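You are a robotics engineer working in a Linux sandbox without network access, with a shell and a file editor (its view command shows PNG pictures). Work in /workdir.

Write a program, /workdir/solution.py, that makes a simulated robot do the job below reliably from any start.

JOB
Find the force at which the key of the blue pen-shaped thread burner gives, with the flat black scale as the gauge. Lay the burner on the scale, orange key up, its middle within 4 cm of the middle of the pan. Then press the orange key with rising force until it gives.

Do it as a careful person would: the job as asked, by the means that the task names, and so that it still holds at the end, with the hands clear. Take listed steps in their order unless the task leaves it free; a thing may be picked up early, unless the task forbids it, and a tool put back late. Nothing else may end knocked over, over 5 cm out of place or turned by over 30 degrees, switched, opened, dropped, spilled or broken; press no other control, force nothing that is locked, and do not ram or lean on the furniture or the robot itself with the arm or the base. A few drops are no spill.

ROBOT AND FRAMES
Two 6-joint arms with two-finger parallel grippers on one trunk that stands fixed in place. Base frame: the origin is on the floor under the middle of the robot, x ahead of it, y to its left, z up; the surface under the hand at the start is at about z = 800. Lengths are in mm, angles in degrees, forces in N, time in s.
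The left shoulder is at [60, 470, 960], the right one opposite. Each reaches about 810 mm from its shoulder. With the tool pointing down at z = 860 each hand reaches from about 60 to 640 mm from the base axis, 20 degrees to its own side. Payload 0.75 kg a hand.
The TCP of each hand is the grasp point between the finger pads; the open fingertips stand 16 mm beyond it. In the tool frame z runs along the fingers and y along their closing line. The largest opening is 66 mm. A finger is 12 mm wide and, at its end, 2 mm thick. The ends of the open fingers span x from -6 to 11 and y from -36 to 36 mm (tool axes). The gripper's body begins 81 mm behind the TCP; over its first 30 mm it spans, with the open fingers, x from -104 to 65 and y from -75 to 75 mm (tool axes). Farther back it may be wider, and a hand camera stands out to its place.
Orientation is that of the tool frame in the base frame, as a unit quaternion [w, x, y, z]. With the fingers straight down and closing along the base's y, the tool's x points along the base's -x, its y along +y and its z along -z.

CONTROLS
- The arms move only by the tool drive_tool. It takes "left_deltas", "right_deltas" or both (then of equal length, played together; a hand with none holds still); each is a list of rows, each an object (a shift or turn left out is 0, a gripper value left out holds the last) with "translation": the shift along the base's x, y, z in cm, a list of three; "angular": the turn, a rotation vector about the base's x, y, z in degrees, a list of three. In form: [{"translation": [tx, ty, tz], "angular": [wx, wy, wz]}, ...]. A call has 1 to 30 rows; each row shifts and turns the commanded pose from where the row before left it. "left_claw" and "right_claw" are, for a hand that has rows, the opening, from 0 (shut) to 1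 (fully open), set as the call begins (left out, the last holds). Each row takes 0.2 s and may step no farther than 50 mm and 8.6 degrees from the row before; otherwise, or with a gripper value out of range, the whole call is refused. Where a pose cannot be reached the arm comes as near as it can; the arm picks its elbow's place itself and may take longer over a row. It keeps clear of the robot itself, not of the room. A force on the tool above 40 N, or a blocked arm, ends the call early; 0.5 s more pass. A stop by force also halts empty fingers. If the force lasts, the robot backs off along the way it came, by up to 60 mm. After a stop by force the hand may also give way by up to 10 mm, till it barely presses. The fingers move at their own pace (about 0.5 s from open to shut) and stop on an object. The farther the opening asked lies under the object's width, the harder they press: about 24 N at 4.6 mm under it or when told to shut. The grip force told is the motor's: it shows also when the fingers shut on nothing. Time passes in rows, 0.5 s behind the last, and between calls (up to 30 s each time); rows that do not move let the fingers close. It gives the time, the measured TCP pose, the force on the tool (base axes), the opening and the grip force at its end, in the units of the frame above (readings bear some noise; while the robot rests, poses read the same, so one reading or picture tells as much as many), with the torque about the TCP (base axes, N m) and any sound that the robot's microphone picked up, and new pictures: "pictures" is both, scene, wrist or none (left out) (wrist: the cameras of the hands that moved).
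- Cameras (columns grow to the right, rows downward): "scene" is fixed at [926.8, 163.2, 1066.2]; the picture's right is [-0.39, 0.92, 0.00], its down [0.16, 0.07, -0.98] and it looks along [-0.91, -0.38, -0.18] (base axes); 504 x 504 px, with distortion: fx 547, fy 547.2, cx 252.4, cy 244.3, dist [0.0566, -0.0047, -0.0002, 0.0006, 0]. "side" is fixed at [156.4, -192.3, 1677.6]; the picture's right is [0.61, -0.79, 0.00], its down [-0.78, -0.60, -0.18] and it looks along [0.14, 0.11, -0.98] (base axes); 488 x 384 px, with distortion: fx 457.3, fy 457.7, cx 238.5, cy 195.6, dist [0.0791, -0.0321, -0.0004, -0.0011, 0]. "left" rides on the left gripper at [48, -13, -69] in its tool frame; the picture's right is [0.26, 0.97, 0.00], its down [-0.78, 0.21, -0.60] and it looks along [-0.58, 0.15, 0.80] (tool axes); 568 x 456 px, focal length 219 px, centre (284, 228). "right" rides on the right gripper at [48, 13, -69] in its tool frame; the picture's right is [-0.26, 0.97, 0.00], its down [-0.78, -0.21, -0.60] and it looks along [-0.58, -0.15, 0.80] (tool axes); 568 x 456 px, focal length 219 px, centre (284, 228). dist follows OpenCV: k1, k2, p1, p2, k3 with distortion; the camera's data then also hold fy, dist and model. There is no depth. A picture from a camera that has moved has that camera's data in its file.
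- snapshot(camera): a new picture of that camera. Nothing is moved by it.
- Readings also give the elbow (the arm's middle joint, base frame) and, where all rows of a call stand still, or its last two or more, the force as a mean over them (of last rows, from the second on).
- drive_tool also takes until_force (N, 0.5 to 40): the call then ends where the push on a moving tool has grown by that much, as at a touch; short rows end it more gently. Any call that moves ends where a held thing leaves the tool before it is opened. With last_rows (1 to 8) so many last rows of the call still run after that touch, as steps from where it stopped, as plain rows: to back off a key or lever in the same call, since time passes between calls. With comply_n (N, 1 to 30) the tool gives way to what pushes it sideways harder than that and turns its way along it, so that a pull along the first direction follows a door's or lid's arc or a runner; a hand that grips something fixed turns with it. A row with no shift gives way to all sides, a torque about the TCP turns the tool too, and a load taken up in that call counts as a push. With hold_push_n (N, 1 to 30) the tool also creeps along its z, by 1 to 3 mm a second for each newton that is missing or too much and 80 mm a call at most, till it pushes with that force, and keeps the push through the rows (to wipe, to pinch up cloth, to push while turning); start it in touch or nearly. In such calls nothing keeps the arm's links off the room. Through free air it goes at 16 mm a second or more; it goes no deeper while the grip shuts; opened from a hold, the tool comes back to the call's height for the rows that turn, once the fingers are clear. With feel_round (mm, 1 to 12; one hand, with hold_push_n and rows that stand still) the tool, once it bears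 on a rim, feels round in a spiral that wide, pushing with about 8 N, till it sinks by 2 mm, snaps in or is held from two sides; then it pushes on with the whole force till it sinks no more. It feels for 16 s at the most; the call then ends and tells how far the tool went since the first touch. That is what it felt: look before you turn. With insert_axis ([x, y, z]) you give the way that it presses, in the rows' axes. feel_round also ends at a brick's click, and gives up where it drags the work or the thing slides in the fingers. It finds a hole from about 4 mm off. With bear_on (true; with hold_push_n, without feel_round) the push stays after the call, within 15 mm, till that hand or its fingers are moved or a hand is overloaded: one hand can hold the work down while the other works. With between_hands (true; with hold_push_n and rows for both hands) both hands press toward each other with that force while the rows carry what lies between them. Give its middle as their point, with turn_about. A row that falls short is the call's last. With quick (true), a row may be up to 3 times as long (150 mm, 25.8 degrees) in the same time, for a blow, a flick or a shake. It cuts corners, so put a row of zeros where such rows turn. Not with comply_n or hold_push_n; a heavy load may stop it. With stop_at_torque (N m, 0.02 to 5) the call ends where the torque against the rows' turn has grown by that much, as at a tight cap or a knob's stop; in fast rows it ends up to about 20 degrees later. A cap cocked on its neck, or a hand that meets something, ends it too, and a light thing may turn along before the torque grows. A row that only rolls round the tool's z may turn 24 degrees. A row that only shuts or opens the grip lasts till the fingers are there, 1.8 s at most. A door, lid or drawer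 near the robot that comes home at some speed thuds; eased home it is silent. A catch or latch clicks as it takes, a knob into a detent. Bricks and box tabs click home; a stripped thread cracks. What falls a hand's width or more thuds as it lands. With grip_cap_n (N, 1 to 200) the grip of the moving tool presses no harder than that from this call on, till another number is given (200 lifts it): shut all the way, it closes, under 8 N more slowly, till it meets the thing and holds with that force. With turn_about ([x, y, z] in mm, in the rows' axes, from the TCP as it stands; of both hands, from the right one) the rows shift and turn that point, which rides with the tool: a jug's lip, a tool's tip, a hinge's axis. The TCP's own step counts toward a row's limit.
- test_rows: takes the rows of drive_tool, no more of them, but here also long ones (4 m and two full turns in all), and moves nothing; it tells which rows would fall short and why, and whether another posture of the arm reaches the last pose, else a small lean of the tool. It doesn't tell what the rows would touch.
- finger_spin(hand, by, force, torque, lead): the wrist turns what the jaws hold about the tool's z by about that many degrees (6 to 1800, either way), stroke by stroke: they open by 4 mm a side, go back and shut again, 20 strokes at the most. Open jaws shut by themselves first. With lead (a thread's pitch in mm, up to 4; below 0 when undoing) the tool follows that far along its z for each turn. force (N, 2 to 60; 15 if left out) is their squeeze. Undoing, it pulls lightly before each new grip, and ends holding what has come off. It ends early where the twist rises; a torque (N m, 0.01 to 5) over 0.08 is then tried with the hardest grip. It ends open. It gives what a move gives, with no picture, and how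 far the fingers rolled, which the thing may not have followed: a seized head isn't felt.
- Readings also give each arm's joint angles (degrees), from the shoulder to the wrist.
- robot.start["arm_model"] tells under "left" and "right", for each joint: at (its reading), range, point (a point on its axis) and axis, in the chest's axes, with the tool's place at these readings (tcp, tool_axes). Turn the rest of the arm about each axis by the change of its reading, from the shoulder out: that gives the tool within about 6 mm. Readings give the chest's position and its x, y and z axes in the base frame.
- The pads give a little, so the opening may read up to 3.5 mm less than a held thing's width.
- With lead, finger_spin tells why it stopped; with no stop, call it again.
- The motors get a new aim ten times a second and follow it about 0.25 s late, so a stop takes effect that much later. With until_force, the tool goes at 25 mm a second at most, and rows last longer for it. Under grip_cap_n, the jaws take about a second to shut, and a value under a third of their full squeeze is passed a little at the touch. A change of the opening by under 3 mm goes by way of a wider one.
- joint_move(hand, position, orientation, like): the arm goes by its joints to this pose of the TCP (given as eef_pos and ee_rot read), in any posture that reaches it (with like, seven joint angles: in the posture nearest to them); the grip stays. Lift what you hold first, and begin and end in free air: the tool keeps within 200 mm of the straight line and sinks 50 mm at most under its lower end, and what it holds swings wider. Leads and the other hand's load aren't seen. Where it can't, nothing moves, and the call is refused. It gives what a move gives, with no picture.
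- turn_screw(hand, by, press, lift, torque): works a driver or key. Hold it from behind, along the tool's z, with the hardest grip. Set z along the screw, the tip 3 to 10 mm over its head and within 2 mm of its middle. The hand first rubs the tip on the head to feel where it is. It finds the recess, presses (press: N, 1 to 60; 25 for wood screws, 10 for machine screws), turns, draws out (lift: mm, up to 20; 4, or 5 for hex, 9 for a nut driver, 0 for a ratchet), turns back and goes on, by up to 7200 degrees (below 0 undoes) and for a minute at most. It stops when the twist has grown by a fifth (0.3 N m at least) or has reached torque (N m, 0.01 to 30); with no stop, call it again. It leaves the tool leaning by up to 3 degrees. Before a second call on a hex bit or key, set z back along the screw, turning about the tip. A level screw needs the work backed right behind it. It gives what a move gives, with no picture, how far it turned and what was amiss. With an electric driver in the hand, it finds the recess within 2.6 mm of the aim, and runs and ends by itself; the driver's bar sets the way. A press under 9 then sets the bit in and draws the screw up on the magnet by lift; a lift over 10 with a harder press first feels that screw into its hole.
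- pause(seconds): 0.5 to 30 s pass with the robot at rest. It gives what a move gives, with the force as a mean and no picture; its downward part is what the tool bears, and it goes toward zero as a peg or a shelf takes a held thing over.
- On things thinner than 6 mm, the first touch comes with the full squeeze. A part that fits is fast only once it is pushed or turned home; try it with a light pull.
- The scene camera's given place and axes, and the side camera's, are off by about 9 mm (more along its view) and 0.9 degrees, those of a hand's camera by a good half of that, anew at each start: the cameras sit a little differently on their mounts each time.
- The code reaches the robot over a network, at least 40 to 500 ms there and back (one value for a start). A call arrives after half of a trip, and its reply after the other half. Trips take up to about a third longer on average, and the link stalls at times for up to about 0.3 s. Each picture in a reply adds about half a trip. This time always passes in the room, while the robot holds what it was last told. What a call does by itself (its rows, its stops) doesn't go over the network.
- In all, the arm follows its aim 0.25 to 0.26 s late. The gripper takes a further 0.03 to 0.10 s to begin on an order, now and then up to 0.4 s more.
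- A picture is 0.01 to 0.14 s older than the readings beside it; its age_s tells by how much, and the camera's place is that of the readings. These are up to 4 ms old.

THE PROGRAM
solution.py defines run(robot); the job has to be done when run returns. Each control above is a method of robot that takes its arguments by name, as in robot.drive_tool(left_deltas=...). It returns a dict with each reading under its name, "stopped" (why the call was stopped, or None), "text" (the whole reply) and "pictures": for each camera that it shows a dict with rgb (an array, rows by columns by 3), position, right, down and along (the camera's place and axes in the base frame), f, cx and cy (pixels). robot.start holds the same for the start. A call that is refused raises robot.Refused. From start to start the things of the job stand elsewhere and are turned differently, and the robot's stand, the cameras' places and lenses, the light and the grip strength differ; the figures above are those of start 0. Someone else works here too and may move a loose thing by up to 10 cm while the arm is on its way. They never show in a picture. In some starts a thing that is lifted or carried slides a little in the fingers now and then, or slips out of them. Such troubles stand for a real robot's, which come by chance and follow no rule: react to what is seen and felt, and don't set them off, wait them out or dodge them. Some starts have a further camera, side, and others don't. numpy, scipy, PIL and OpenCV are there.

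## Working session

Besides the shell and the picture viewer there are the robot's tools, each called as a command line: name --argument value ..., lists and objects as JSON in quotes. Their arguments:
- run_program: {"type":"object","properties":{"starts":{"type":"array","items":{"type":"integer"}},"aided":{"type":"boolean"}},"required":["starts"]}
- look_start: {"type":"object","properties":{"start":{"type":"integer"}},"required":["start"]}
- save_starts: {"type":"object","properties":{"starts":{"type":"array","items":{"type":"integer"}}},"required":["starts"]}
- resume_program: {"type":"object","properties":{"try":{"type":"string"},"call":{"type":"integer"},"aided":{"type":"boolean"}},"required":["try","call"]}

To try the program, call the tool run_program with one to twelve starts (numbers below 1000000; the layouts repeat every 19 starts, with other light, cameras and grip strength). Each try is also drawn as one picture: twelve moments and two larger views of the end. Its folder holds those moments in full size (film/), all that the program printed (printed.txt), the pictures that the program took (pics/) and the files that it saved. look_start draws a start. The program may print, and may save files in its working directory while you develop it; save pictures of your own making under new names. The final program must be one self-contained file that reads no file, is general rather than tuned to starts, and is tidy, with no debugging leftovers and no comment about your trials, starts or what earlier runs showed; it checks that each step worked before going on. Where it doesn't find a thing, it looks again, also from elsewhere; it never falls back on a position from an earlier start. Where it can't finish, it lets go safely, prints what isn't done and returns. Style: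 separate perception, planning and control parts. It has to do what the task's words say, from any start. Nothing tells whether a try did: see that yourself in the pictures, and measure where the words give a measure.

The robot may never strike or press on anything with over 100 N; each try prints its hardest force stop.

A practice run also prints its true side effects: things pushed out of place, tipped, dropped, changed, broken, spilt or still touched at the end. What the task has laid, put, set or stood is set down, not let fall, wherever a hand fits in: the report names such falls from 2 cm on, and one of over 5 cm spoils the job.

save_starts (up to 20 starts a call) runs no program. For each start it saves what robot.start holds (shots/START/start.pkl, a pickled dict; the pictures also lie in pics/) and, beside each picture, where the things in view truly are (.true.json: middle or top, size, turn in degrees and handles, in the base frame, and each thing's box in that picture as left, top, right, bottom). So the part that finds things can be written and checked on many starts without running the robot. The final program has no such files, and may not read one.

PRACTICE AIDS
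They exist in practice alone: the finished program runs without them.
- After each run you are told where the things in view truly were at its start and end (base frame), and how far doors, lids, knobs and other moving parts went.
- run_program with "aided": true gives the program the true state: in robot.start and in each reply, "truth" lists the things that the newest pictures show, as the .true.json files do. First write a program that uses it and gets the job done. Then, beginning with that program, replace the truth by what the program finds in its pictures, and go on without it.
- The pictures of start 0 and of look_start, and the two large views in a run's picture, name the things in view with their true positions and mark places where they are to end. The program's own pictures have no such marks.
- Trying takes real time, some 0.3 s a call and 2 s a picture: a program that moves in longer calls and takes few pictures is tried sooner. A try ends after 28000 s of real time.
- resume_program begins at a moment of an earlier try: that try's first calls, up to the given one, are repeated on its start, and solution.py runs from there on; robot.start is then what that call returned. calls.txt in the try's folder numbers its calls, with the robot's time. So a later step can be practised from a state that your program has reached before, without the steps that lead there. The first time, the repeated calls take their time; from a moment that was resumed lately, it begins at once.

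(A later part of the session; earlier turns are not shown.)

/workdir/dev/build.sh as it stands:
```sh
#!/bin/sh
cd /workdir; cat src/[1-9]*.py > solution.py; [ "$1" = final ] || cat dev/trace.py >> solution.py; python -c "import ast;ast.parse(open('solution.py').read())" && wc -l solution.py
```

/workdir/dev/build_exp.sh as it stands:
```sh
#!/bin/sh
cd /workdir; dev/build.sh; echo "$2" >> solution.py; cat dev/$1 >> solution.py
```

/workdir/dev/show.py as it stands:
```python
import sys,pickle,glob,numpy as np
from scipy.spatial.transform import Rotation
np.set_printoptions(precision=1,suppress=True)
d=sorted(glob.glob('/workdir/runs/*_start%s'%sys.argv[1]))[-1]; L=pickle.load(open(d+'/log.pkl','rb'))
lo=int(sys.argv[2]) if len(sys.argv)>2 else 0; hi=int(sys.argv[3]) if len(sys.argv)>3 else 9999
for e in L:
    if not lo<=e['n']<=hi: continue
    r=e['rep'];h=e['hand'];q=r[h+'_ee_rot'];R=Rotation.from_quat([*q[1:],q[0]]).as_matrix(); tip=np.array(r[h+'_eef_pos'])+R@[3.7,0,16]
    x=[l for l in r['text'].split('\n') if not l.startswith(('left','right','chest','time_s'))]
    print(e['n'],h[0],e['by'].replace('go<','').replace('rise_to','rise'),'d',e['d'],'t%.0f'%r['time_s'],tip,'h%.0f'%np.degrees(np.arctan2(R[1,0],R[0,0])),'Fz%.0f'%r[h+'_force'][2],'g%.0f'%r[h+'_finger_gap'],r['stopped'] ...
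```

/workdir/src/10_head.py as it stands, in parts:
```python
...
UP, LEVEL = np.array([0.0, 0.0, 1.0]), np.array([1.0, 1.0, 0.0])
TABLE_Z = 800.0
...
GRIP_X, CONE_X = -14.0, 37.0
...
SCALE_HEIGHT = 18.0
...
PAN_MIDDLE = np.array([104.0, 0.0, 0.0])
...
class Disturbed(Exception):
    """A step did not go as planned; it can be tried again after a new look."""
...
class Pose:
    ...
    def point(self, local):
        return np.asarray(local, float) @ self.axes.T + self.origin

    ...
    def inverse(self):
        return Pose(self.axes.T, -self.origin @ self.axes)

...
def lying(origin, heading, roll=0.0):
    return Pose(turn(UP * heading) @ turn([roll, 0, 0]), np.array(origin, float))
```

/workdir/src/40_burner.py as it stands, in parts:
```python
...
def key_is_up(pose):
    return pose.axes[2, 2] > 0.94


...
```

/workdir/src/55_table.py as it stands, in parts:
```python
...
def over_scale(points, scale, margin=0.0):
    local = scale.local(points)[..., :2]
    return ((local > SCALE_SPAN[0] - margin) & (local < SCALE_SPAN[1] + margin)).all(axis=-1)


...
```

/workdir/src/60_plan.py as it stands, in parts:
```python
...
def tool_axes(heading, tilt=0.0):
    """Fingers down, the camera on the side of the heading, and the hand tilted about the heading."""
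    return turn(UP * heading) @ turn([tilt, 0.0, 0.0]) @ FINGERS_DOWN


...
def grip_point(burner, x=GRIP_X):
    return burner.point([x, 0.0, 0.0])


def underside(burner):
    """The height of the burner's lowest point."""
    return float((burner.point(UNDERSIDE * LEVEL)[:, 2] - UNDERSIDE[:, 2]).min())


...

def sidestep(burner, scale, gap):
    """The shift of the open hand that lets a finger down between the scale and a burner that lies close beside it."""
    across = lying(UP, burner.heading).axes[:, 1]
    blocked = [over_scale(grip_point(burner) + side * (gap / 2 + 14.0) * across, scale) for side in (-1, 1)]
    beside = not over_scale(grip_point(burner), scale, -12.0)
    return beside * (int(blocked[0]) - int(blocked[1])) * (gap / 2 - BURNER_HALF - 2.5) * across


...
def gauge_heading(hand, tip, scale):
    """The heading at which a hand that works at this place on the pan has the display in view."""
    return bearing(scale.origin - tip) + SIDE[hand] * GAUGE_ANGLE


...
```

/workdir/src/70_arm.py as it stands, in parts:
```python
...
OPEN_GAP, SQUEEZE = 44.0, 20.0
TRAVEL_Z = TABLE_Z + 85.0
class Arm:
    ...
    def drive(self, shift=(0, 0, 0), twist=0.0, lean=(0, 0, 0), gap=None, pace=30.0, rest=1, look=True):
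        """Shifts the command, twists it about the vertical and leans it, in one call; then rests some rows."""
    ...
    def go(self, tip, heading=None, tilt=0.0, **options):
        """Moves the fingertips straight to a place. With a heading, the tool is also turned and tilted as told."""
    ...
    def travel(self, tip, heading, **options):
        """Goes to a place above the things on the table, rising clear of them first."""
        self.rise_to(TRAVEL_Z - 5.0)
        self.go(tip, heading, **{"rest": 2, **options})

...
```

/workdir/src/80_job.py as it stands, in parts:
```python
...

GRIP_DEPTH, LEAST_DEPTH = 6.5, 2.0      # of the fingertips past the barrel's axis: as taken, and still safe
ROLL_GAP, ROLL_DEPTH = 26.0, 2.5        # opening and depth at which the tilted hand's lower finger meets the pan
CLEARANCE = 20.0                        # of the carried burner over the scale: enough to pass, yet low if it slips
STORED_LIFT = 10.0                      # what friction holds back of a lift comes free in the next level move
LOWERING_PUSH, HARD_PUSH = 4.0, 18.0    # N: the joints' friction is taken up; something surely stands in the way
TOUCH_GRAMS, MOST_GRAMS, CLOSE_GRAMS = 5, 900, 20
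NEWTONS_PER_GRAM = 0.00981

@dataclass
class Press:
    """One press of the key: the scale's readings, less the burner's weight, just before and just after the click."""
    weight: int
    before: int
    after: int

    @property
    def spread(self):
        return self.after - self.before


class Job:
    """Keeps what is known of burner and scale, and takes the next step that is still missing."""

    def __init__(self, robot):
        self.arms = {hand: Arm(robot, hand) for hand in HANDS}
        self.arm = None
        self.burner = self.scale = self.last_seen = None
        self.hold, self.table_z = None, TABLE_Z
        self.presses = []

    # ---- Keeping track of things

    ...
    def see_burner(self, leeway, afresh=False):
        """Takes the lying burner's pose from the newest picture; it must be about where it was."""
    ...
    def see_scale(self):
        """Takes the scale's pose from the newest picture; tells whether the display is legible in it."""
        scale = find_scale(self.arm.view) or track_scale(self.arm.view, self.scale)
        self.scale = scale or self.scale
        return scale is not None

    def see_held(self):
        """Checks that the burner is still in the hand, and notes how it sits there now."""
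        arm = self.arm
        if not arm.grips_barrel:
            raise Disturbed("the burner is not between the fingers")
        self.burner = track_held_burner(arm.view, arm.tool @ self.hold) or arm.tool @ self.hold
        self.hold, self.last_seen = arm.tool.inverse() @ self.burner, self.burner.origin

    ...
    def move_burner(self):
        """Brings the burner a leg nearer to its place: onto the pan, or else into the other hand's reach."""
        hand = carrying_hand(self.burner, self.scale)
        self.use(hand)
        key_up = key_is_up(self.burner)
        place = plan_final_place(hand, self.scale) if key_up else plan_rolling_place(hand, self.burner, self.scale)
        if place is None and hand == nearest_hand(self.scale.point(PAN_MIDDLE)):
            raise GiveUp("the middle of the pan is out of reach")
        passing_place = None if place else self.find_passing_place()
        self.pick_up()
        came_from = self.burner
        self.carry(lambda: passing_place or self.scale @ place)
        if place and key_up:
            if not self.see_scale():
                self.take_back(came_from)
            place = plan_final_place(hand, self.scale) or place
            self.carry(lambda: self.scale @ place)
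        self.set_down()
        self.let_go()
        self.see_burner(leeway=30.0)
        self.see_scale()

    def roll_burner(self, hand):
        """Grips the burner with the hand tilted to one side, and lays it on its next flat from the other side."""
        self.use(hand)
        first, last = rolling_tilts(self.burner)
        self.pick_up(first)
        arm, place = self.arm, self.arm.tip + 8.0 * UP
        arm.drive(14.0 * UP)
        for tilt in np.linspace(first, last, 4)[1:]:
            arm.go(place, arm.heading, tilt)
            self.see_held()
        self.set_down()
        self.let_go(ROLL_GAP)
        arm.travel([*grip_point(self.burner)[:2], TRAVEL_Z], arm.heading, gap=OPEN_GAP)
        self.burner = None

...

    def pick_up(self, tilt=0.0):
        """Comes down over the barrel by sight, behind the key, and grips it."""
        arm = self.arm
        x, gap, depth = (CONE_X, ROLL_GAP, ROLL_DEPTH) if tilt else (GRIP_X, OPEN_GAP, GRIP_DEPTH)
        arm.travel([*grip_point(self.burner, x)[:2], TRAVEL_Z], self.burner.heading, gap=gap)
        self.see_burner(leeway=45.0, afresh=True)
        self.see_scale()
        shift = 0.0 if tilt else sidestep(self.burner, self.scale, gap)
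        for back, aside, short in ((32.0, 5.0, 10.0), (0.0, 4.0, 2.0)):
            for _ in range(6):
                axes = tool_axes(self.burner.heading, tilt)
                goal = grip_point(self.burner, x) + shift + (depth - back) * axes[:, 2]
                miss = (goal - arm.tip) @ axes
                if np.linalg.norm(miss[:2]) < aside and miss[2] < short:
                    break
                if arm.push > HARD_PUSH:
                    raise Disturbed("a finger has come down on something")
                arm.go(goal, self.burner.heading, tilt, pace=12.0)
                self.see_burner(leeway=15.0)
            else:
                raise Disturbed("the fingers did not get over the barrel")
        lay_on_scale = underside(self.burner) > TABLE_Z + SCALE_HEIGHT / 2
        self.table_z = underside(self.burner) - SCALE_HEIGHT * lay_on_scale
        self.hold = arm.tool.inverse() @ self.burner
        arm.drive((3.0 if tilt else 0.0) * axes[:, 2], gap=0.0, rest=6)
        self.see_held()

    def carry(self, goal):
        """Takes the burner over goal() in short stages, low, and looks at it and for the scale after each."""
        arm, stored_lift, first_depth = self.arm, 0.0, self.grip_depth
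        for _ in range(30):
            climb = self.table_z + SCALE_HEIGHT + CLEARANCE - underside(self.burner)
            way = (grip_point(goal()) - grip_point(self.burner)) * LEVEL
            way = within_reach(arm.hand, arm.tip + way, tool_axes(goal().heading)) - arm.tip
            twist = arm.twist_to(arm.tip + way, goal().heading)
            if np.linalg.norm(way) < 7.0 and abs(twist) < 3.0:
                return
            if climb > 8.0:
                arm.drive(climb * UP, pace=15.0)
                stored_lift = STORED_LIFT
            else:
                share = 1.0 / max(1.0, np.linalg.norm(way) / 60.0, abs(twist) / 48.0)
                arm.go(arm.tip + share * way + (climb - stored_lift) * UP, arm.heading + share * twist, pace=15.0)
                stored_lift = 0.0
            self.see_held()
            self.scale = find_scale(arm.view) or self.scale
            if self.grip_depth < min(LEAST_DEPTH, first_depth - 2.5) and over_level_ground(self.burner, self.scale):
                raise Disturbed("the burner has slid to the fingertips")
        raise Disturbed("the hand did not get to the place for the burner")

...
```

```bash
cd /workdir && python dev/show.py 59 1 118 | cut -c1-215 | sed 's/S \[.*//' 
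```

```text
1 l travel<park d [-101.9  -79.7    4.5] t2 [293.5 389.9 988.9] h-180 Fz2 g66 
2 r travel<search d [ 31.2 171.9  21.9] t4 [ 281.2 -213.3 1006.4] h-180 Fz-6 g66  found B [ 273.7 -351.6  811.8] h175 p-2 r1 
3 r travel<pick_up d [   6.4 -139.8 -121.4] t7 [ 286.4 -348.7  886.3] h175 Fz0 g44  B [ 265.6 -349.2  806.8] h175 p-4 r-1 
4 r pick_up<move_burner d [ -6.9  -1.7 -53.1] t9 [ 280.3 -351.8  839. ] h175 Fz7 g44  B None
5 r let_free_hand d [0. 0. 0.] t11 [ 279.8 -351.8  838.4] h175 Fz6 g44 
6 r rise<let_go d [ 0.   0.  40.6] t12 [ 273.5 -354.2  868.6] h175 Fz-11 g44 
7 r rise<let_go d [ 6.3  2.3 10.4] t13 [ 279.9 -351.8  879.1] h175 Fz-11 g44 
8 r look<let_free_hand d [0. 0. 0.] t14 [ 280.3 -351.7  879.6] h175 Fz-11 g44  found B [ 304.3 -410.2  812.1] h173 p-2 r-4 
9 r travel<pick_up d [ 37.9 -60.4   5.4] t16 [ 319.1 -409.2  890.4] h173 Fz-3 g44  B [ 307.5 -414.4  808.1] h173 p-3 r-0 
10 r pick_up<move_burner d [  2.3  -6.8 -56.1] t18 [ 326.9 -415.6  839.3] h173 Fz7 g44  B [ 303.9 -413.7  807.9] h173 p-3 r-0
11 r pick_up<move_burner d [-9.1  0.2 -5.1] t19 [ 317.9 -415.6  831.8] h173 Fz4 g44  B [ 303.3 -413.7  808.4] h173 p-3 r0
12 r pick_up<move_burner d [ -0.6   0.4 -29.1] t20 [ 317.9 -415.2  805.4] h173 Fz8 g44  B [ 301.3 -413.3  808.5] h173 p-3 r-1
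13 r pick_up<move_burner d [-2.7  0.4 -2.5] t22 [ 315.9 -414.8  802.6] h174 Fz7 g44  B [ 301.2 -413.2  808.6] h173 p-3 r-1
14 r pick_up<move_burner<next_step d [0. 0. 0.] t25 [ 314.6 -414.5  802. ] h174 Fz6 g18  H [17.4 -0.1 -9.2] h0 p-3 r-2 u0.2
15 r carry<move_burner<next_step d [ 0.   0.  37.8] t26 [ 306.6 -416.6  830.5] h174 Fz-10 g13  LOSTHELD H [17.4 -0.1 -9.2] h0 p-3 r-2 u29.8
16 r carry<move_burner<next_step d [0.  0.  8.2] t28 [ 307.5 -416.9  832.3] h173 Fz2 g0 stopped in row 1 (right hand): the held thing left the tool; the commanded pose is now the measured one stopped in row 1 (right
17 r rise<free_hand d [ 0.9  0.1 46.7] t29 [ 305.  -417.2  871.9] h173 Fz-10 g0 
18 r let_free_hand d [0. 0. 0.] t31 [ 305.4 -417.1  873.5] h173 Fz-8 g44 
19 r look<let_free_hand d [0. 0. 0.] t32 [ 305.6 -417.   873.8] h173 Fz-8 g44  found B [ 297.3 -436.4  809.5] h166 p-2 r-88 
20 r rise<travel d [ 0.2  0.  10.2] t33 [ 305.  -417.3  882. ] h173 Fz-10 g44 
21 r travel<pick_up d [  5.6 -22.9   3.1] t34 [ 310.8 -438.8  886.1] h167 Fz-7 g44  B [ 298.7 -438.1  808.3] h167 p-2 r-92 
22 r pick_up<move_burner d [  1.5  -2.3 -51.7] t36 [ 320.3 -439.8  843.7] h167 Fz7 g44  B [ 296.  -436.7  808.2] h167 p-3 r-90
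23 r pick_up<move_burner d [-10.7  -0.   -9.3] t38 [ 309.1 -441.   833.2] h167 Fz4 g44  B [ 295.1 -436.6  808.9] h167 p-3 r-90
24 r pick_up<move_burner d [ -0.3   1.3 -30. ] t39 [ 309.  -440.5  805.4] h167 Fz7 g44  B [ 293.2 -436.1  809.1] h167 p-3 r-90
25 r pick_up<move_burner d [-2.1  1.3 -2. ] t41 [ 307.8 -439.2  803.1] h167 Fz7 g44  B [ 293.1 -435.8  809.2] h167 p-3 r-90
26 r pick_up<move_burner<next_step d [0. 0. 0.] t44 [ 307.  -438.9  802.2] h167 Fz7 g18  H [18.4  0.  -8.8] h0 p-2 r-92 u0.1
27 r carry<move_burner<next_step d [ 0.   0.  37.9] t45 [ 297.8 -439.7  832.1] h167 Fz-11 g18  H [18.4 -0.  -8.9] h0 p-3 r-92 u31.2
28 r carry<move_burner d [13.8 58.9 -3.2] t47 [ 315.6 -382.3  832.4] h174 Fz-1 g18  H [ 18.2  -0.1 -12. ] h-0 p-3 r-92 u27.1
29 r carry<move_burner<next_step d [ 0.   0.  10.9] t49 [ 313.3 -383.   836.3] h174 Fz-10 g18  H [ 18.2  -0.1 -12. ] h-0 p-3 r-93 u31.9
30 r carry<move_burner d [13.4 59.  -3.9] t51 [ 329.1 -324.4  839. ] h-179 Fz-1 g18  H [ 18.2  -0.1 -12.1] h-0 p-3 r-92 u33.4
31 r carry<move_burner d [12.9 59.   4.6] t53 [ 343.3 -266.8  842.8] h-172 Fz-0 g18  H [ 18.2  -0.2 -12.1] h-0 p-3 r-92 u37.5
32 r carry<move_burner d [12.5 59.1  0.5] t55 [ 355.5 -207.1  843.5] h-165 Fz-2 g18  H [ 18.2  -0.2 -12.1] h-0 p-3 r-91 u38.1
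33 r carry<move_burner d [12.7 59.  -0.1] t57 [ 370.2 -152.2  841.4] h-158 Fz-1 g18  H [ 18.2  -0.1 -12.1] h-0 p-4 r-92 u36.0
34 r carry<move_burner d [11.5 59.3  2. ] t59 [381.9 -92.3 843.7] h-151 Fz-1 g18  H [ 18.   -0.4 -14.2] h-0 p-4 r-95 u36.2
35 r carry<move_burner d [11.5 59.2  1.8] t61 [393.7 -32.7 842.8] h-144 Fz1 g18  H [ 17.9  -0.4 -13.8] h-0 p-3 r-93 u35.9
36 r carry<move_burner d [ 2.3 11.3  2.1] t62 [396.5 -20.7 846.1] h-143 Fz-3 g18  H [ 17.9  -0.5 -13.9] h-0 p-3 r-92 u39.3 
37 r set_down<move_burner<next_step d [  0.   0. -10.] t63 [397.9 -19.  838.7] h-142 Fz6 g18  H [ 17.9  -0.4 -13.9] h-0 p-3 r-92 u31.5 
38 r set_down<move_burner<next_step d [ 0.   0.  -8.5] t64 [398.7 -18.3 832.1] h-142 Fz6 g18  H [ 17.9  -0.4 -13.9] h-0 p-3 r-93 u24.8 
39 r set_down<move_burner<next_step d [ 0.  0. -2.] t66 [398.1 -18.6 828.6] h-142 Fz5 g18  H [ 17.8  -0.4 -13.8] h-0 p-3 r-93 u21.4 
40 r set_down<move_burner<next_step d [ 0.  0. -2.] t67 [398.4 -18.2 827.8] h-142 Fz6 g18  H [ 17.9  -0.4 -13.8] h-0 p-3 r-92 u20.5 
41 r set_down<move_burner<next_step d [ 0.  0. -2.] t68 [397.9 -18.9 824.1] h-142 Fz3 g18  H [ 17.8  -0.4 -13.8] h-0 p-3 r-93 u17.0 
42 r set_down<move_burner<next_step d [ 0.  0. -2.] t69 [397.7 -18.2 823. ] h-142 Fz6 g18  H [ 17.8  -0.4 -13.8] h-0 p-3 r-93 u15.9 
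43 r set_down<move_burner<next_step d [ 0.  0. -2.] t70 [398.  -18.1 821.7] h-142 Fz9 g18  H [ 18.   -0.4 -13.3] h-0 p-2 r-94 u15.5 
44 r set_down<move_burner<next_step d [ 0.  0. -2.] t72 [398.2 -17.8 821.6] h-142 Fz11 g18  H [ 18.   -0.4 -13.3] h-0 p-2 r-93 u15.3 
45 r set_down<move_burner<next_step d [ 0.  0. -2.] t73 [398.4 -17.7 821.6] h-142 Fz11 g18  H [ 18.   -0.4 -13.3] h-0 p-2 r-93 u15.3 
46 r let_move_burner<next_step d [0. 0. 0.] t75 [397.7 -18.3 817.4] h-142 Fz5 g44 
47 r rise<let_go d [ 0.   0.  61.6] t76 [393.8 -22.3 854.5] h-142 Fz-8 g44 
48 r rise<let_go d [ 3.9  4.  24.5] t77 [400.  -13.7 899.5] h-142 Fz-5 g44 
49 r look<let_move_burner d [0. 0. 0.] t78 [400.3 -13.7 900.2] h-142 Fz-6 g44  B [390.8 -22.5 824.6] h-143 p-4 r-101 
50 r travel<pick_up d [-38.8 -31.2 -15.2] t79 [363.6 -47.6 870.2] h-142 Fz-1 g26  B [389.2 -26.7 829.1] h-143 p-2 r-90 
51 r pick_up<roll_burner d [  9.8 -19.5 -18.7] t81 [364.7 -59.9 855.9] h-143 Fz-3 g26  B [390.5 -35.3 827.5] h-142 p2 r-96
52 r pick_up<roll_burner d [ 5.8 -9.6 -1.8] t83 [371.4 -68.9 856.3] h-142 Fz-4 g26  B [391.5 -35.1 825.8] h-142 p1 r-101
53 r pick_up<roll_burner d [ -9.8  11.9 -31.7] t84 [364.  -57.7 839.6] h-142 Fz5 g26  B [389.9 -35.3 825.3] h-142 p1 r-99
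54 r pick_up<roll_burner d [ -4.1   0.7 -15.7] t86 [360.1 -55.6 824.9] h-143 Fz6 g26  B [389.2 -35.4 824.7] h-142 p1 r-99
55 r pick_up<roll_burner<next_step d [-0.9  1.2 -2.6] t88 [358.2 -54.1 822.8] h-143 Fz0 g0 stopped in row 6 (right hand): the held thing left the tool; the commanded pose is now the measured one stopped in row 6 (ri
56 r rise<free_hand d [ 19.5 -26.1  56.2] t89 [374.5 -81.  864.7] h-143 Fz-9 g0 
57 r rise<free_hand d [ 3.1  0.8 14.3] t90 [377.9 -79.3 878.5] h-143 Fz-9 g0 
58 r let_free_hand d [0. 0. 0.] t92 [378.6 -79.9 880.3] h-143 Fz-8 g26 
59 r look<let_free_hand d [0. 0. 0.] t92 [378.8 -79.8 880.8] h-142 Fz-7 g26  found B [387.6 -19.8 825.3] h-140 p0 r-99 
60 r travel<pick_up d [-24.3  42.6   6.4] t94 [362.4 -43.3 902. ] h-139 Fz-4 g26  B [385.  -10.7 830.5] h-141 p-1 r-87 
61 r pick_up<roll_burner d [  8.   -8.3 -48.9] t97 [366.5 -43.1 859. ] h-141 Fz5 g26  B [391.  -10.6 820.8] h-142 p3 r-91
62 r pick_up<roll_burner d [  4.5  -1.9 -10.5] t98 [370.3 -45.8 846.8] h-142 Fz4 g26  B [385.8 -18.5 825.1] h-140 p3 r-102
63 r pick_up<roll_burner d [-3.2 -7.5  5.5] t99 [365.8 -52.6 841. ] h-140 Fz-2 g26  B [384.  -19.6 824.6] h-140 p1 r-100
64 r pick_up<roll_burner d [-11.   10.2 -18. ] t100 [357.2 -43.7 832.9] h-140 Fz3 g26  B [383.4 -19.8 824.9] h-141 p1 r-99
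65 r pick_up<roll_burner d [-3.2  1.2 -9.6] t102 [354.2 -42.4 825.7] h-141 Fz4 g26  B [383.1 -20.  824.2] h-141 p1 r-99
66 r pick_up<roll_burner d [-0.5 -0.1 -3.2] t103 [354.2 -42.2 823.2] h-141 Fz4 g26  B [383.  -19.7 823.8] h-141 p0 r-99
67 r pick_up<roll_burner<next_step d [-0.9  1.2 -2.6] t105 [353.3 -40.9 821.2] h-141 Fz7 g12  H [-33.   -0.5 -13.5] h-1 p1 r-70 u18.6
68 r roll_burner<next_step d [ 0.  0. 14.] t106 [349.7 -43.6 821.3] h-141 Fz-3 g12 
69 r roll_burner<next_step d [0.1 7.1 9.9] t108 [353.2 -41.4 834.2] h-140 Fz2 g0 stopped in row 4 (right hand): the held thing left the tool; the commanded pose is now the measured one stopped in row 4 (right hand):
70 r rise<free_hand d [ 4.9 -5.5 44.8] t109 [354.5 -49.4 861.4] h-140 Fz-8 g0 
71 r rise<free_hand d [ 3.7  2.4 17.6] t110 [358.6 -45.7 881.5] h-140 Fz-8 g0 
72 r let_free_hand d [0. 0. 0.] t112 [360.2 -45.9 882.6] h-140 Fz-7 g44 
73 r look<let_free_hand d [0. 0. 0.] t112 [360.3 -45.8 883. ] h-140 Fz-5 g44  found B [381.3 -16.7 834.5] h-141 p3 r-92 
74 r travel<pick_up d [-9.2  7.6  2.2] t114 [353.6 -39.7 896.9] h-140 Fz-5 g26  B [381.8 -13.2 830.3] h-141 p-1 r-91 
75 r pick_up<roll_burner d [ 13.7 -14.4 -44.1] t116 [364.4 -45.1 860.6] h-142 Fz4 g26  B [382.3 -21.9 826.5] h-141 p1 r-99
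76 r pick_up<roll_burner d [ -1.2 -11.5  -7.6] t118 [360.2 -57.6 844. ] h-141 Fz1 g26  B [382.1 -22.6 825.5] h-140 p1 r-100
77 r pick_up<roll_burner d [ -7.1  12.2 -20.1] t120 [355.  -48.6 834.1] h-140 Fz3 g26  B [381.3 -22.8 824.6] h-140 p1 r-100
78 r pick_up<roll_burner d [ -2.9   3.1 -10.8] t121 [353.5 -43.9 823.9] h-141 Fz5 g26  B [380.7 -22.3 824. ] h-141 p1 r-99
79 r pick_up<roll_burner<next_step d [-1.   1.2 -2.6] t123 [353.7 -40.4 822. ] h-141 Fz3 g0  H [-30.9   0.6 -15.9] h-0 p1 r-69 u18.0
80 r rise<free_hand d [ 21.1 -25.3  57. ] t124 [366.  -68.4 857.1] h-141 Fz-8 g0 
81 r rise<free_hand d [ 8.8  2.8 21.9] t125 [376.2 -64.3 882.9] h-141 Fz-6 g0 
82 r let_free_hand d [0. 0. 0.] t127 [377.3 -63.8 884.5] h-141 Fz-6 g26 
83 r look<let_free_hand d [0. 0. 0.] t128 [377.4 -63.8 884.8] h-141 Fz-6 g26  found B [389.9 -12.2 824.1] h-150 p1 r-103 
84 r travel<pick_up d [15.6 58.2  2.4] t130 [401.6 -12.8 895.9] h-150 Fz-6 g44  B [388.2  -1.7 827.1] h-152 p-1 r-87 
85 r pick_up<move_burner d [ -4.8  12.3 -42.9] t132 [396.7  -0.5 854.4] h-151 Fz4 g44  B [386.3  -2.  827.2] h-152 p1 r-87
86 r pick_up<move_burner d [-1.   0.9 -1.9] t133 [396.6   0.8 852.8] h-152 Fz5 g44  B [384.8  -2.9 825.2] h-152 p-2 r-91
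87 r pick_up<move_burner d [  0.5   2.9 -33.6] t135 [397.5   3.3 822.8] h-152 Fz4 g44  B [382.9  -4.5 823.4] h-152 p-3 r-89
88 r pick_up<move_burner d [-2.3 -1.1 -5.2] t136 [395.9   2.1 814.4] h-152 Fz9 g44  B [382.6  -4.6 824.1] h-151 p-3 r-92
89 r pick_up<move_burner<next_step d [0. 0. 0.] t139 [396.7   0.5 814.2] h-152 Fz7 g18  H [18.7 -0.3 -6.3] h-0 p-2 r-92 u17.7
90 r carry<move_burner<next_step d [ 0.   0.  20.3] t140 [392.1   0.4 825. ] h-152 Fz-4 g18  H [18.9 -0.3 -6.4] h-0 p-2 r-92 u29.0
91 r carry<move_burner<next_step d [0. 0. 9.] t142 [391.7   0.1 831.9] h-152 Fz-5 g18  H [19.  -0.4 -6.3] h-0 p-2 r-92 u36.2
92 r carry<move_burner d [  4.8 -20.7  -8.2] t143 [395.3 -20.7 816. ] h-142 Fz-3 g18  H [18.8 -0.4 -6.2] h-0 p-2 r-92 u20.8 
93 r set_down<move_burner<next_step d [ 0.  0. -2.] t144 [396.3 -21.  816.3] h-142 Fz-3 g18  H [18.8 -0.4 -6.2] h-0 p-2 r-93 u21.0 
94 r set_down<move_burner<next_step d [ 0.  0. -2.] t145 [396.7 -20.7 815.9] h-142 Fz0 g18  H [18.8 -0.3 -6.2] h-0 p-2 r-92 u20.3 
95 r set_down<move_burner<next_step d [ 0.  0. -2.] t147 [397.  -20.2 815.9] h-142 Fz-1 g18  H [18.8 -0.3 -6.2] h-0 p-2 r-92 u20.3 
96 r set_down<move_burner<next_step d [ 0.  0. -2.] t148 [397.5 -19.7 815.5] h-142 Fz2 g18  H [18.7 -0.3 -6.3] h-0 p-2 r-91 u19.6 
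97 r set_down<move_burner<next_step d [ 0.  0. -2.] t149 [397.6 -19.8 814.6] h-142 Fz2 g18  H [18.8 -0.3 -6.5] h-0 p-3 r-91 u18.2 
98 r set_down<move_burner<next_step d [ 0.  0. -2.] t150 [397.7 -19.7 814.6] h-142 Fz4 g18  H [18.8 -0.3 -6.5] h-0 p-3 r-92 u18.1 
99 r set_down<move_burner<next_step d [ 0.  0. -2.] t151 [397.8 -19.7 814.6] h-142 Fz6 g18  H [18.8 -0.3 -6.4] h-0 p-3 r-92 u18.1 
100 r let_move_burner<next_step d [0. 0. 0.] t153 [396.5 -18.5 815. ] h-142 Fz0 g44 
101 r rise<let_go d [ 0. -0. 64.] t155 [395.7 -21.8 859.6] h-142 Fz-8 g44 
102 r rise<let_go d [ 0.7  3.3 19.4] t156 [399.1 -17.  896.1] h-142 Fz-7 g44 
103 r look<let_move_burner d [0. 0. 0.] t156 [399.4 -16.5 898.4] h-142 Fz-7 g44  B [389.8 -25.6 824.3] h-142 p-5 r-101 
104 r travel<pick_up d [-38.7 -31.6 -13.4] t158 [361.7 -47.2 874.8] h-142 Fz-1 g26  B [388.8 -28.9 829.6] h-143 p-2 r-95 
105 r pick_up<roll_burner d [ 11.5 -22.2 -22.7] t160 [365.7 -63.5 858.8] h-143 Fz-1 g26  B [390.2 -38.2 826.9] h-142 p2 r-96
106 r pick_up<roll_burner d [ 4.6 -9.  -5.2] t162 [371.3 -71.5 856.4] h-143 Fz-1 g26  B [390.9 -37.9 825.9] h-142 p1 r-100
107 r pick_up<roll_burner d [-10.3  11.7 -31.9] t163 [364.5 -59.1 839.5] h-143 Fz6 g26  B [389.4 -37.9 825.5] h-142 p1 r-99
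108 r pick_up<roll_burner d [ -5.   -0.5 -15.5] t164 [359.4 -59.7 823.2] h-143 Fz4 g26  B [388.9 -38.1 824.6] h-142 p1 r-100
109 r pick_up<roll_burner<next_step d [-0.9  1.2 -2.6] t167 [358.  -58.  820.2] h-143 Fz8 g12  H [-33.6  -0.5 -12.5] h-1 p0 r-71 u18.3
110 r roll_burner<next_step d [ 0.  0. 14.] t168 [354.6 -60.7 820.6] h-143 Fz-4 g12 
111 r roll_burner<next_step d [-0.2  7.2  9.6] t169 [356.6 -59.4 830.8] h-142 Fz-3 g12  H [-32.8  -0.7 -11.5] h-1 p1 r-69 u28.0
112 r roll_burner<next_step d [-2.3  6.2 -2.8] t171 [359.8 -57.  835.1] h-142 Fz-0 g12  LOSTHELD H [-32.8  -0.7 -11.5] h-1 p1 r-69 u33.2
113 r roll_burner<next_step d [-5.2  3.4 -9.3] t173 [358.  -57.1 828.4] h-141 Fz2 g12  LOSTHELD H [-32.8  -0.7 -11.5] h-1 p1 r-69 u26.2 
114 r set_down<roll_burner<next_step d [ 0.   0.  -3.2] t175 [358.6 -56.8 826.6] h-142 Fz3 g12  LOSTHELD H [-32.8  -0.7 -11.5] h-1 p1 r-69 u24.5 
115 r set_down<roll_burner<next_step d [ 0.  0. -2.] t177 [358.9 -56.4 825. ] h-141 Fz3 g12  H [-33.3   1.5 -12.2] h-2 p-2 r-65 u22.1 
116 r set_down<roll_burner<next_step d [ 0.  0. -2.] t178 [359.2 -56.  824.8] h-141 Fz6 g12  H [-33.4   1.3 -12.2] h-2 p-3 r-66 u21.8 
117 r set_down<roll_burner<next_step d [ 0.  0. -2.] t179 [359.6 -56.  825. ] h-141 Fz8 g12  H [-33.6   1.2 -12. ] h-1 p-4 r-67 u21.7 
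118 r let_roll_burner<next_step d [0. 0. 0.] t181 [359.  -56.4 821.9] h-141 Fz4 g26 
```

View /workdir/runs/012_start59/film.png

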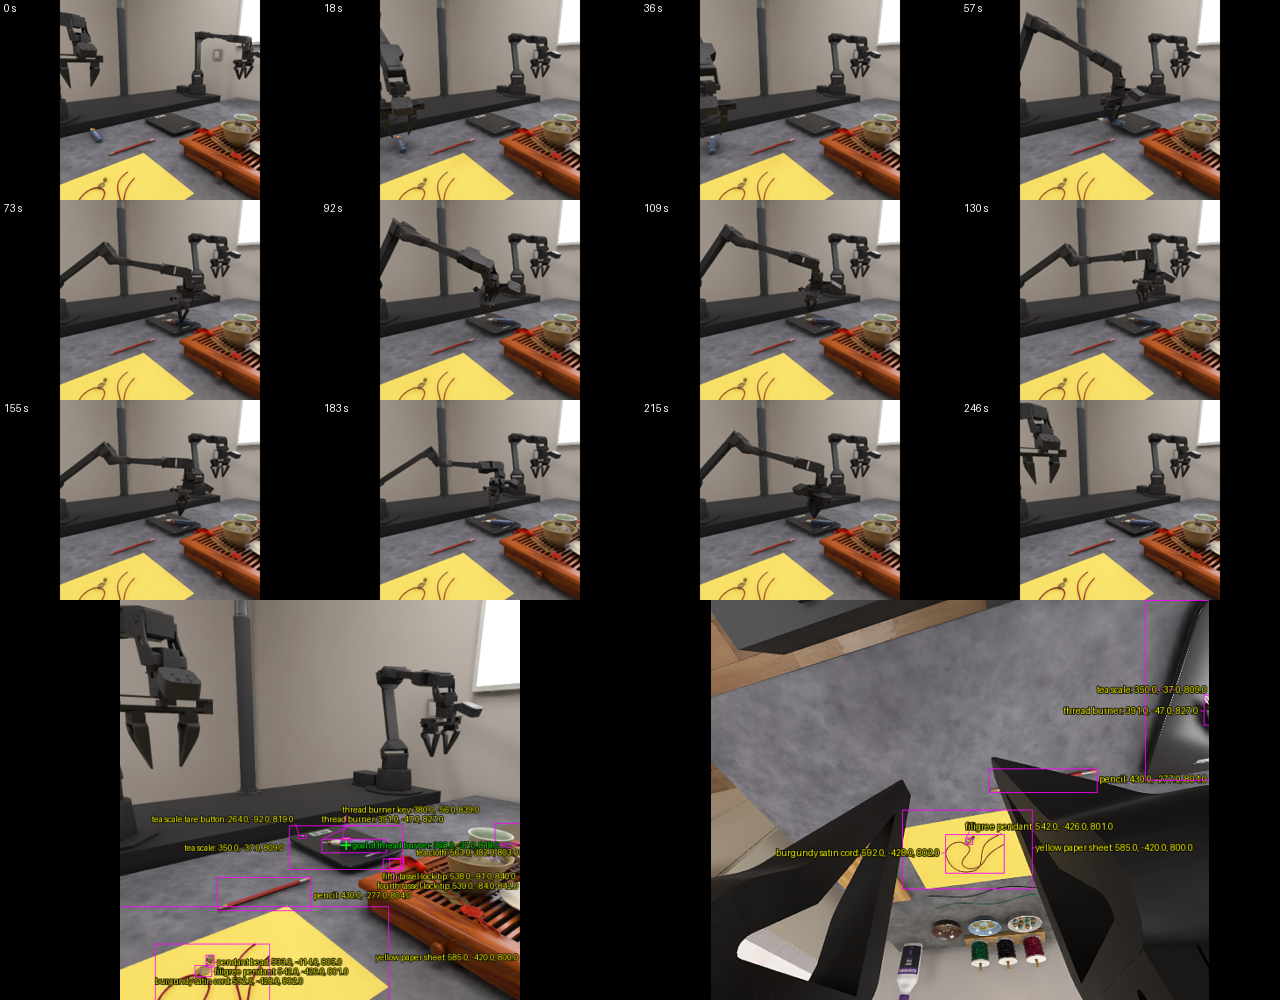

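```bash
cd /workdir && python - <<'E'
def sub(f,a,b):
    s=open(f).read(); assert s.count(a)==1,(f,a,s.count(a)); open(f,'w').write(s.replace(a,b))
J='src/80_job.py'
s=open(J).read()
a=s.index('    def pick_up(self'); b=s.index('    def carry(self')
s=s[:a]+'''    def look_over_scale(self):
        middle = self.scale.point(PAN_MIDDLE)
        self.arm.travel([*middle[:2], TRAVEL_Z + 20.0], gauge_heading(self.arm.hand, middle, self.scale), gap=OPEN_GAP)
        self.see_scale()

    def pick_up(self, grip, tilt=0.0):
        """Comes down round the burner by sight, stage by stage, and shuts the fingers on it."""
        arm = self.arm
        arm.travel([*grip_point(self.burner, grip.x)[:2], TRAVEL_Z], self.burner.heading, gap=grip.stages[0].gap)
        self.see_burner(leeway=45.0, afresh=True)
        self.see_scale()
        shift = sidestep(self.burner, self.scale, grip.x, arm.gap)
        for stage in grip.stages:
            self.approach(np.array([grip.x, 0.0, 0.0]), shift, tilt, stage)
        lay_on_scale = underside(self.burner) > TABLE_Z + SCALE_HEIGHT / 2
        self.table_z = underside(self.burner) - SCALE_HEIGHT * lay_on_scale
        self.hold = arm.tool.inverse() @ self.burner
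        arm.drive(grip.sink * arm.aim[:, 2], gap=0.0, rest=6)
        self.see_held()

    def approach(self, spot, shift, tilt, stage):
        """Corrects the open hand from look to look until it stands at this spot of the burner as the stage asks."""
        arm = self.arm
        for _ in range(7):
            axes = tool_axes(self.burner.heading, tilt)
            goal = self.burner.point(spot) + shift + stage.depth * axes[:, 2]
            miss = (goal - arm.tip) @ axes
            if np.linalg.norm(miss[:2]) < stage.aside and miss[2] < stage.short + 2.0 * (arm.push > RESTING_PUSH):
                return
            if arm.push > HARD_PUSH:
                raise Disturbed("a finger has come down on something")
            arm.go(goal, self.burner.heading, tilt, gap=stage.gap, pace=12.0, rest=1 + 2 * (arm.gap > stage.gap + 3.0))
            self.see_burner(leeway=15.0)
        raise Disturbed("the fingers did not get round the burner")

'''+s[b:]
open(J,'w').write(s)
sub(J,'''GRIP_DEPTH, LEAST_DEPTH = 6.5, 2.0      # of the fingertips past the barrel's axis: as taken, and still safe
ROLL_GAP, ROLL_DEPTH = 26.0, 2.5        # opening and depth at which the tilted hand's lower finger meets the pan
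''','''ROLL_GAP = 26.0                         # opened wider, the tilted hand's lower finger would meet the pan
LEAST_DEPTH = 2.0                       # of the fingertips past the barrel's axis, for a safe hold
''')
sub(J,'''LOWERING_PUSH, HARD_PUSH = 4.0, 18.0    # N: the joints' friction is taken up; something surely stands in the way
''','''LOWERING_PUSH, RESTING_PUSH, HARD_PUSH = 4.0, 10.0, 18.0    # N: friction taken up; likely in touch; surely blocked
''')
sub(J,'''@dataclass
class Press:''','''@dataclass
class Stage:
    """A stop on the way down: the opening, the fingertips' depth past the burner's axis, and the misses allowed."""
    gap: float
    depth: float
    aside: float
    short: float


@dataclass
class Grip:
    """A way to take the burner: where along it, by which stages, and how far the hand sinks as it shuts."""
    x: float
    stages: tuple
    sink: float


BY_BARREL = Grip(GRIP_X, (Stage(OPEN_GAP, -25.0, 5.0, 10.0), Stage(OPEN_GAP, 6.5, 4.0, 2.0)), 0.0)
BY_CONE = Grip(CONE_X, (Stage(ROLL_GAP, -28.0, 5.0, 10.0), Stage(ROLL_GAP, 1.0, 3.0, 3.0), Stage(18.0, 5.0, 3.0, 1.0)), 3.0)


@dataclass
class Press:''')
sub(J,'''        key_up = key_is_up(self.burner)
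''','''        key_up = key_is_up(self.burner)
        if not key_up:
            self.look_over_scale()
''')
sub(J,'self.pick_up()','self.pick_up(BY_BARREL)')
sub(J,'self.pick_up(first)','self.pick_up(BY_CONE, first)')
P='src/60_plan.py'
sub(P,'def sidestep(burner, scale, gap):','def sidestep(burner, scale, x, gap):')
sub(P,'''    across = lying(UP, burner.heading).axes[:, 1]
    blocked = [over_scale(grip_point(burner) + side * (gap / 2 + 14.0) * across, scale) for side in (-1, 1)]
    beside = not over_scale(grip_point(burner), scale, -12.0)
''','''    grip, across = grip_point(burner, x), lying(UP, burner.heading).axes[:, 1]
    blocked = [over_scale(grip + side * (gap / 2 + 14.0) * across, scale) for side in (-1, 1)]
    beside = not over_scale(grip, scale, -12.0)
''')
E
cat dev/exp_roll.py
```

```text
# ---- experiment: roll the burner off its key-up flat, then let the program recover
def _next_step(self, _orig=Job.next_step):
    st = self.__dict__.setdefault('exp', dict(left=EXP_ROLLS))
    st['n'] = st.get('n', 0) + 1
    if st['n'] > EXP_MAX: raise GiveUp('exp limit')
    self.search()
    if st['left'] and (key_is_up(self.burner) or st['left'] < EXP_ROLLS):
        global rolling_tilts, key_is_up_
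        old, oldk = rolling_tilts, key_is_up
        globals()['rolling_tilts'] = lambda b: EXP_WAY * np.array(ROLL_TILTS)
        globals()['key_is_up'] = lambda b: False
        try:
            hand = rolling_hand(self.burner, self.scale)
            if hand:
                r0 = self.burner.roll
                self.roll_burner(hand); st['left'] -= 1
                globals()['key_is_up'] = oldk
                self.search(); print('EXP roll', round(r0), '->', round(self.burner.roll))
            else:
                self.move_burner()
        finally:
            globals()['rolling_tilts'] = old; globals()['key_is_up'] = oldk
        return False
    print('step: roll %.0f off %.0f' % (self.burner.roll, off_middle(self.burner, self.scale)))
    if laid_well(self.burner, self.scale) and EXP_STOP: return True
    return _orig(self)
Job.next_step = _next_step
```

```bash
cd /workdir && python - <<'E'
def sub(f,a,b):
    s=open(f).read(); assert s.count(a)==1,(f,a,s.count(a)); open(f,'w').write(s.replace(a,b))
J='src/80_job.py'
sub(J,'''            arm.go(goal, self.burner.heading, tilt, gap=stage.gap, pace=12.0, rest=1 + 2 * (arm.gap > stage.gap + 3.0))
''','''            if arm.gap > stage.gap + 4.0:
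                arm.drive(gap=stage.gap, rest=3, look=False)
            arm.go(goal, self.burner.heading, tilt, pace=12.0)
''')
E
dev/build_exp.sh exp_roll.py "EXP_ROLLS, EXP_WAY, EXP_STOP, EXP_MAX = 1, 1.0, False, 14"
```

```text
1379 solution.py
```

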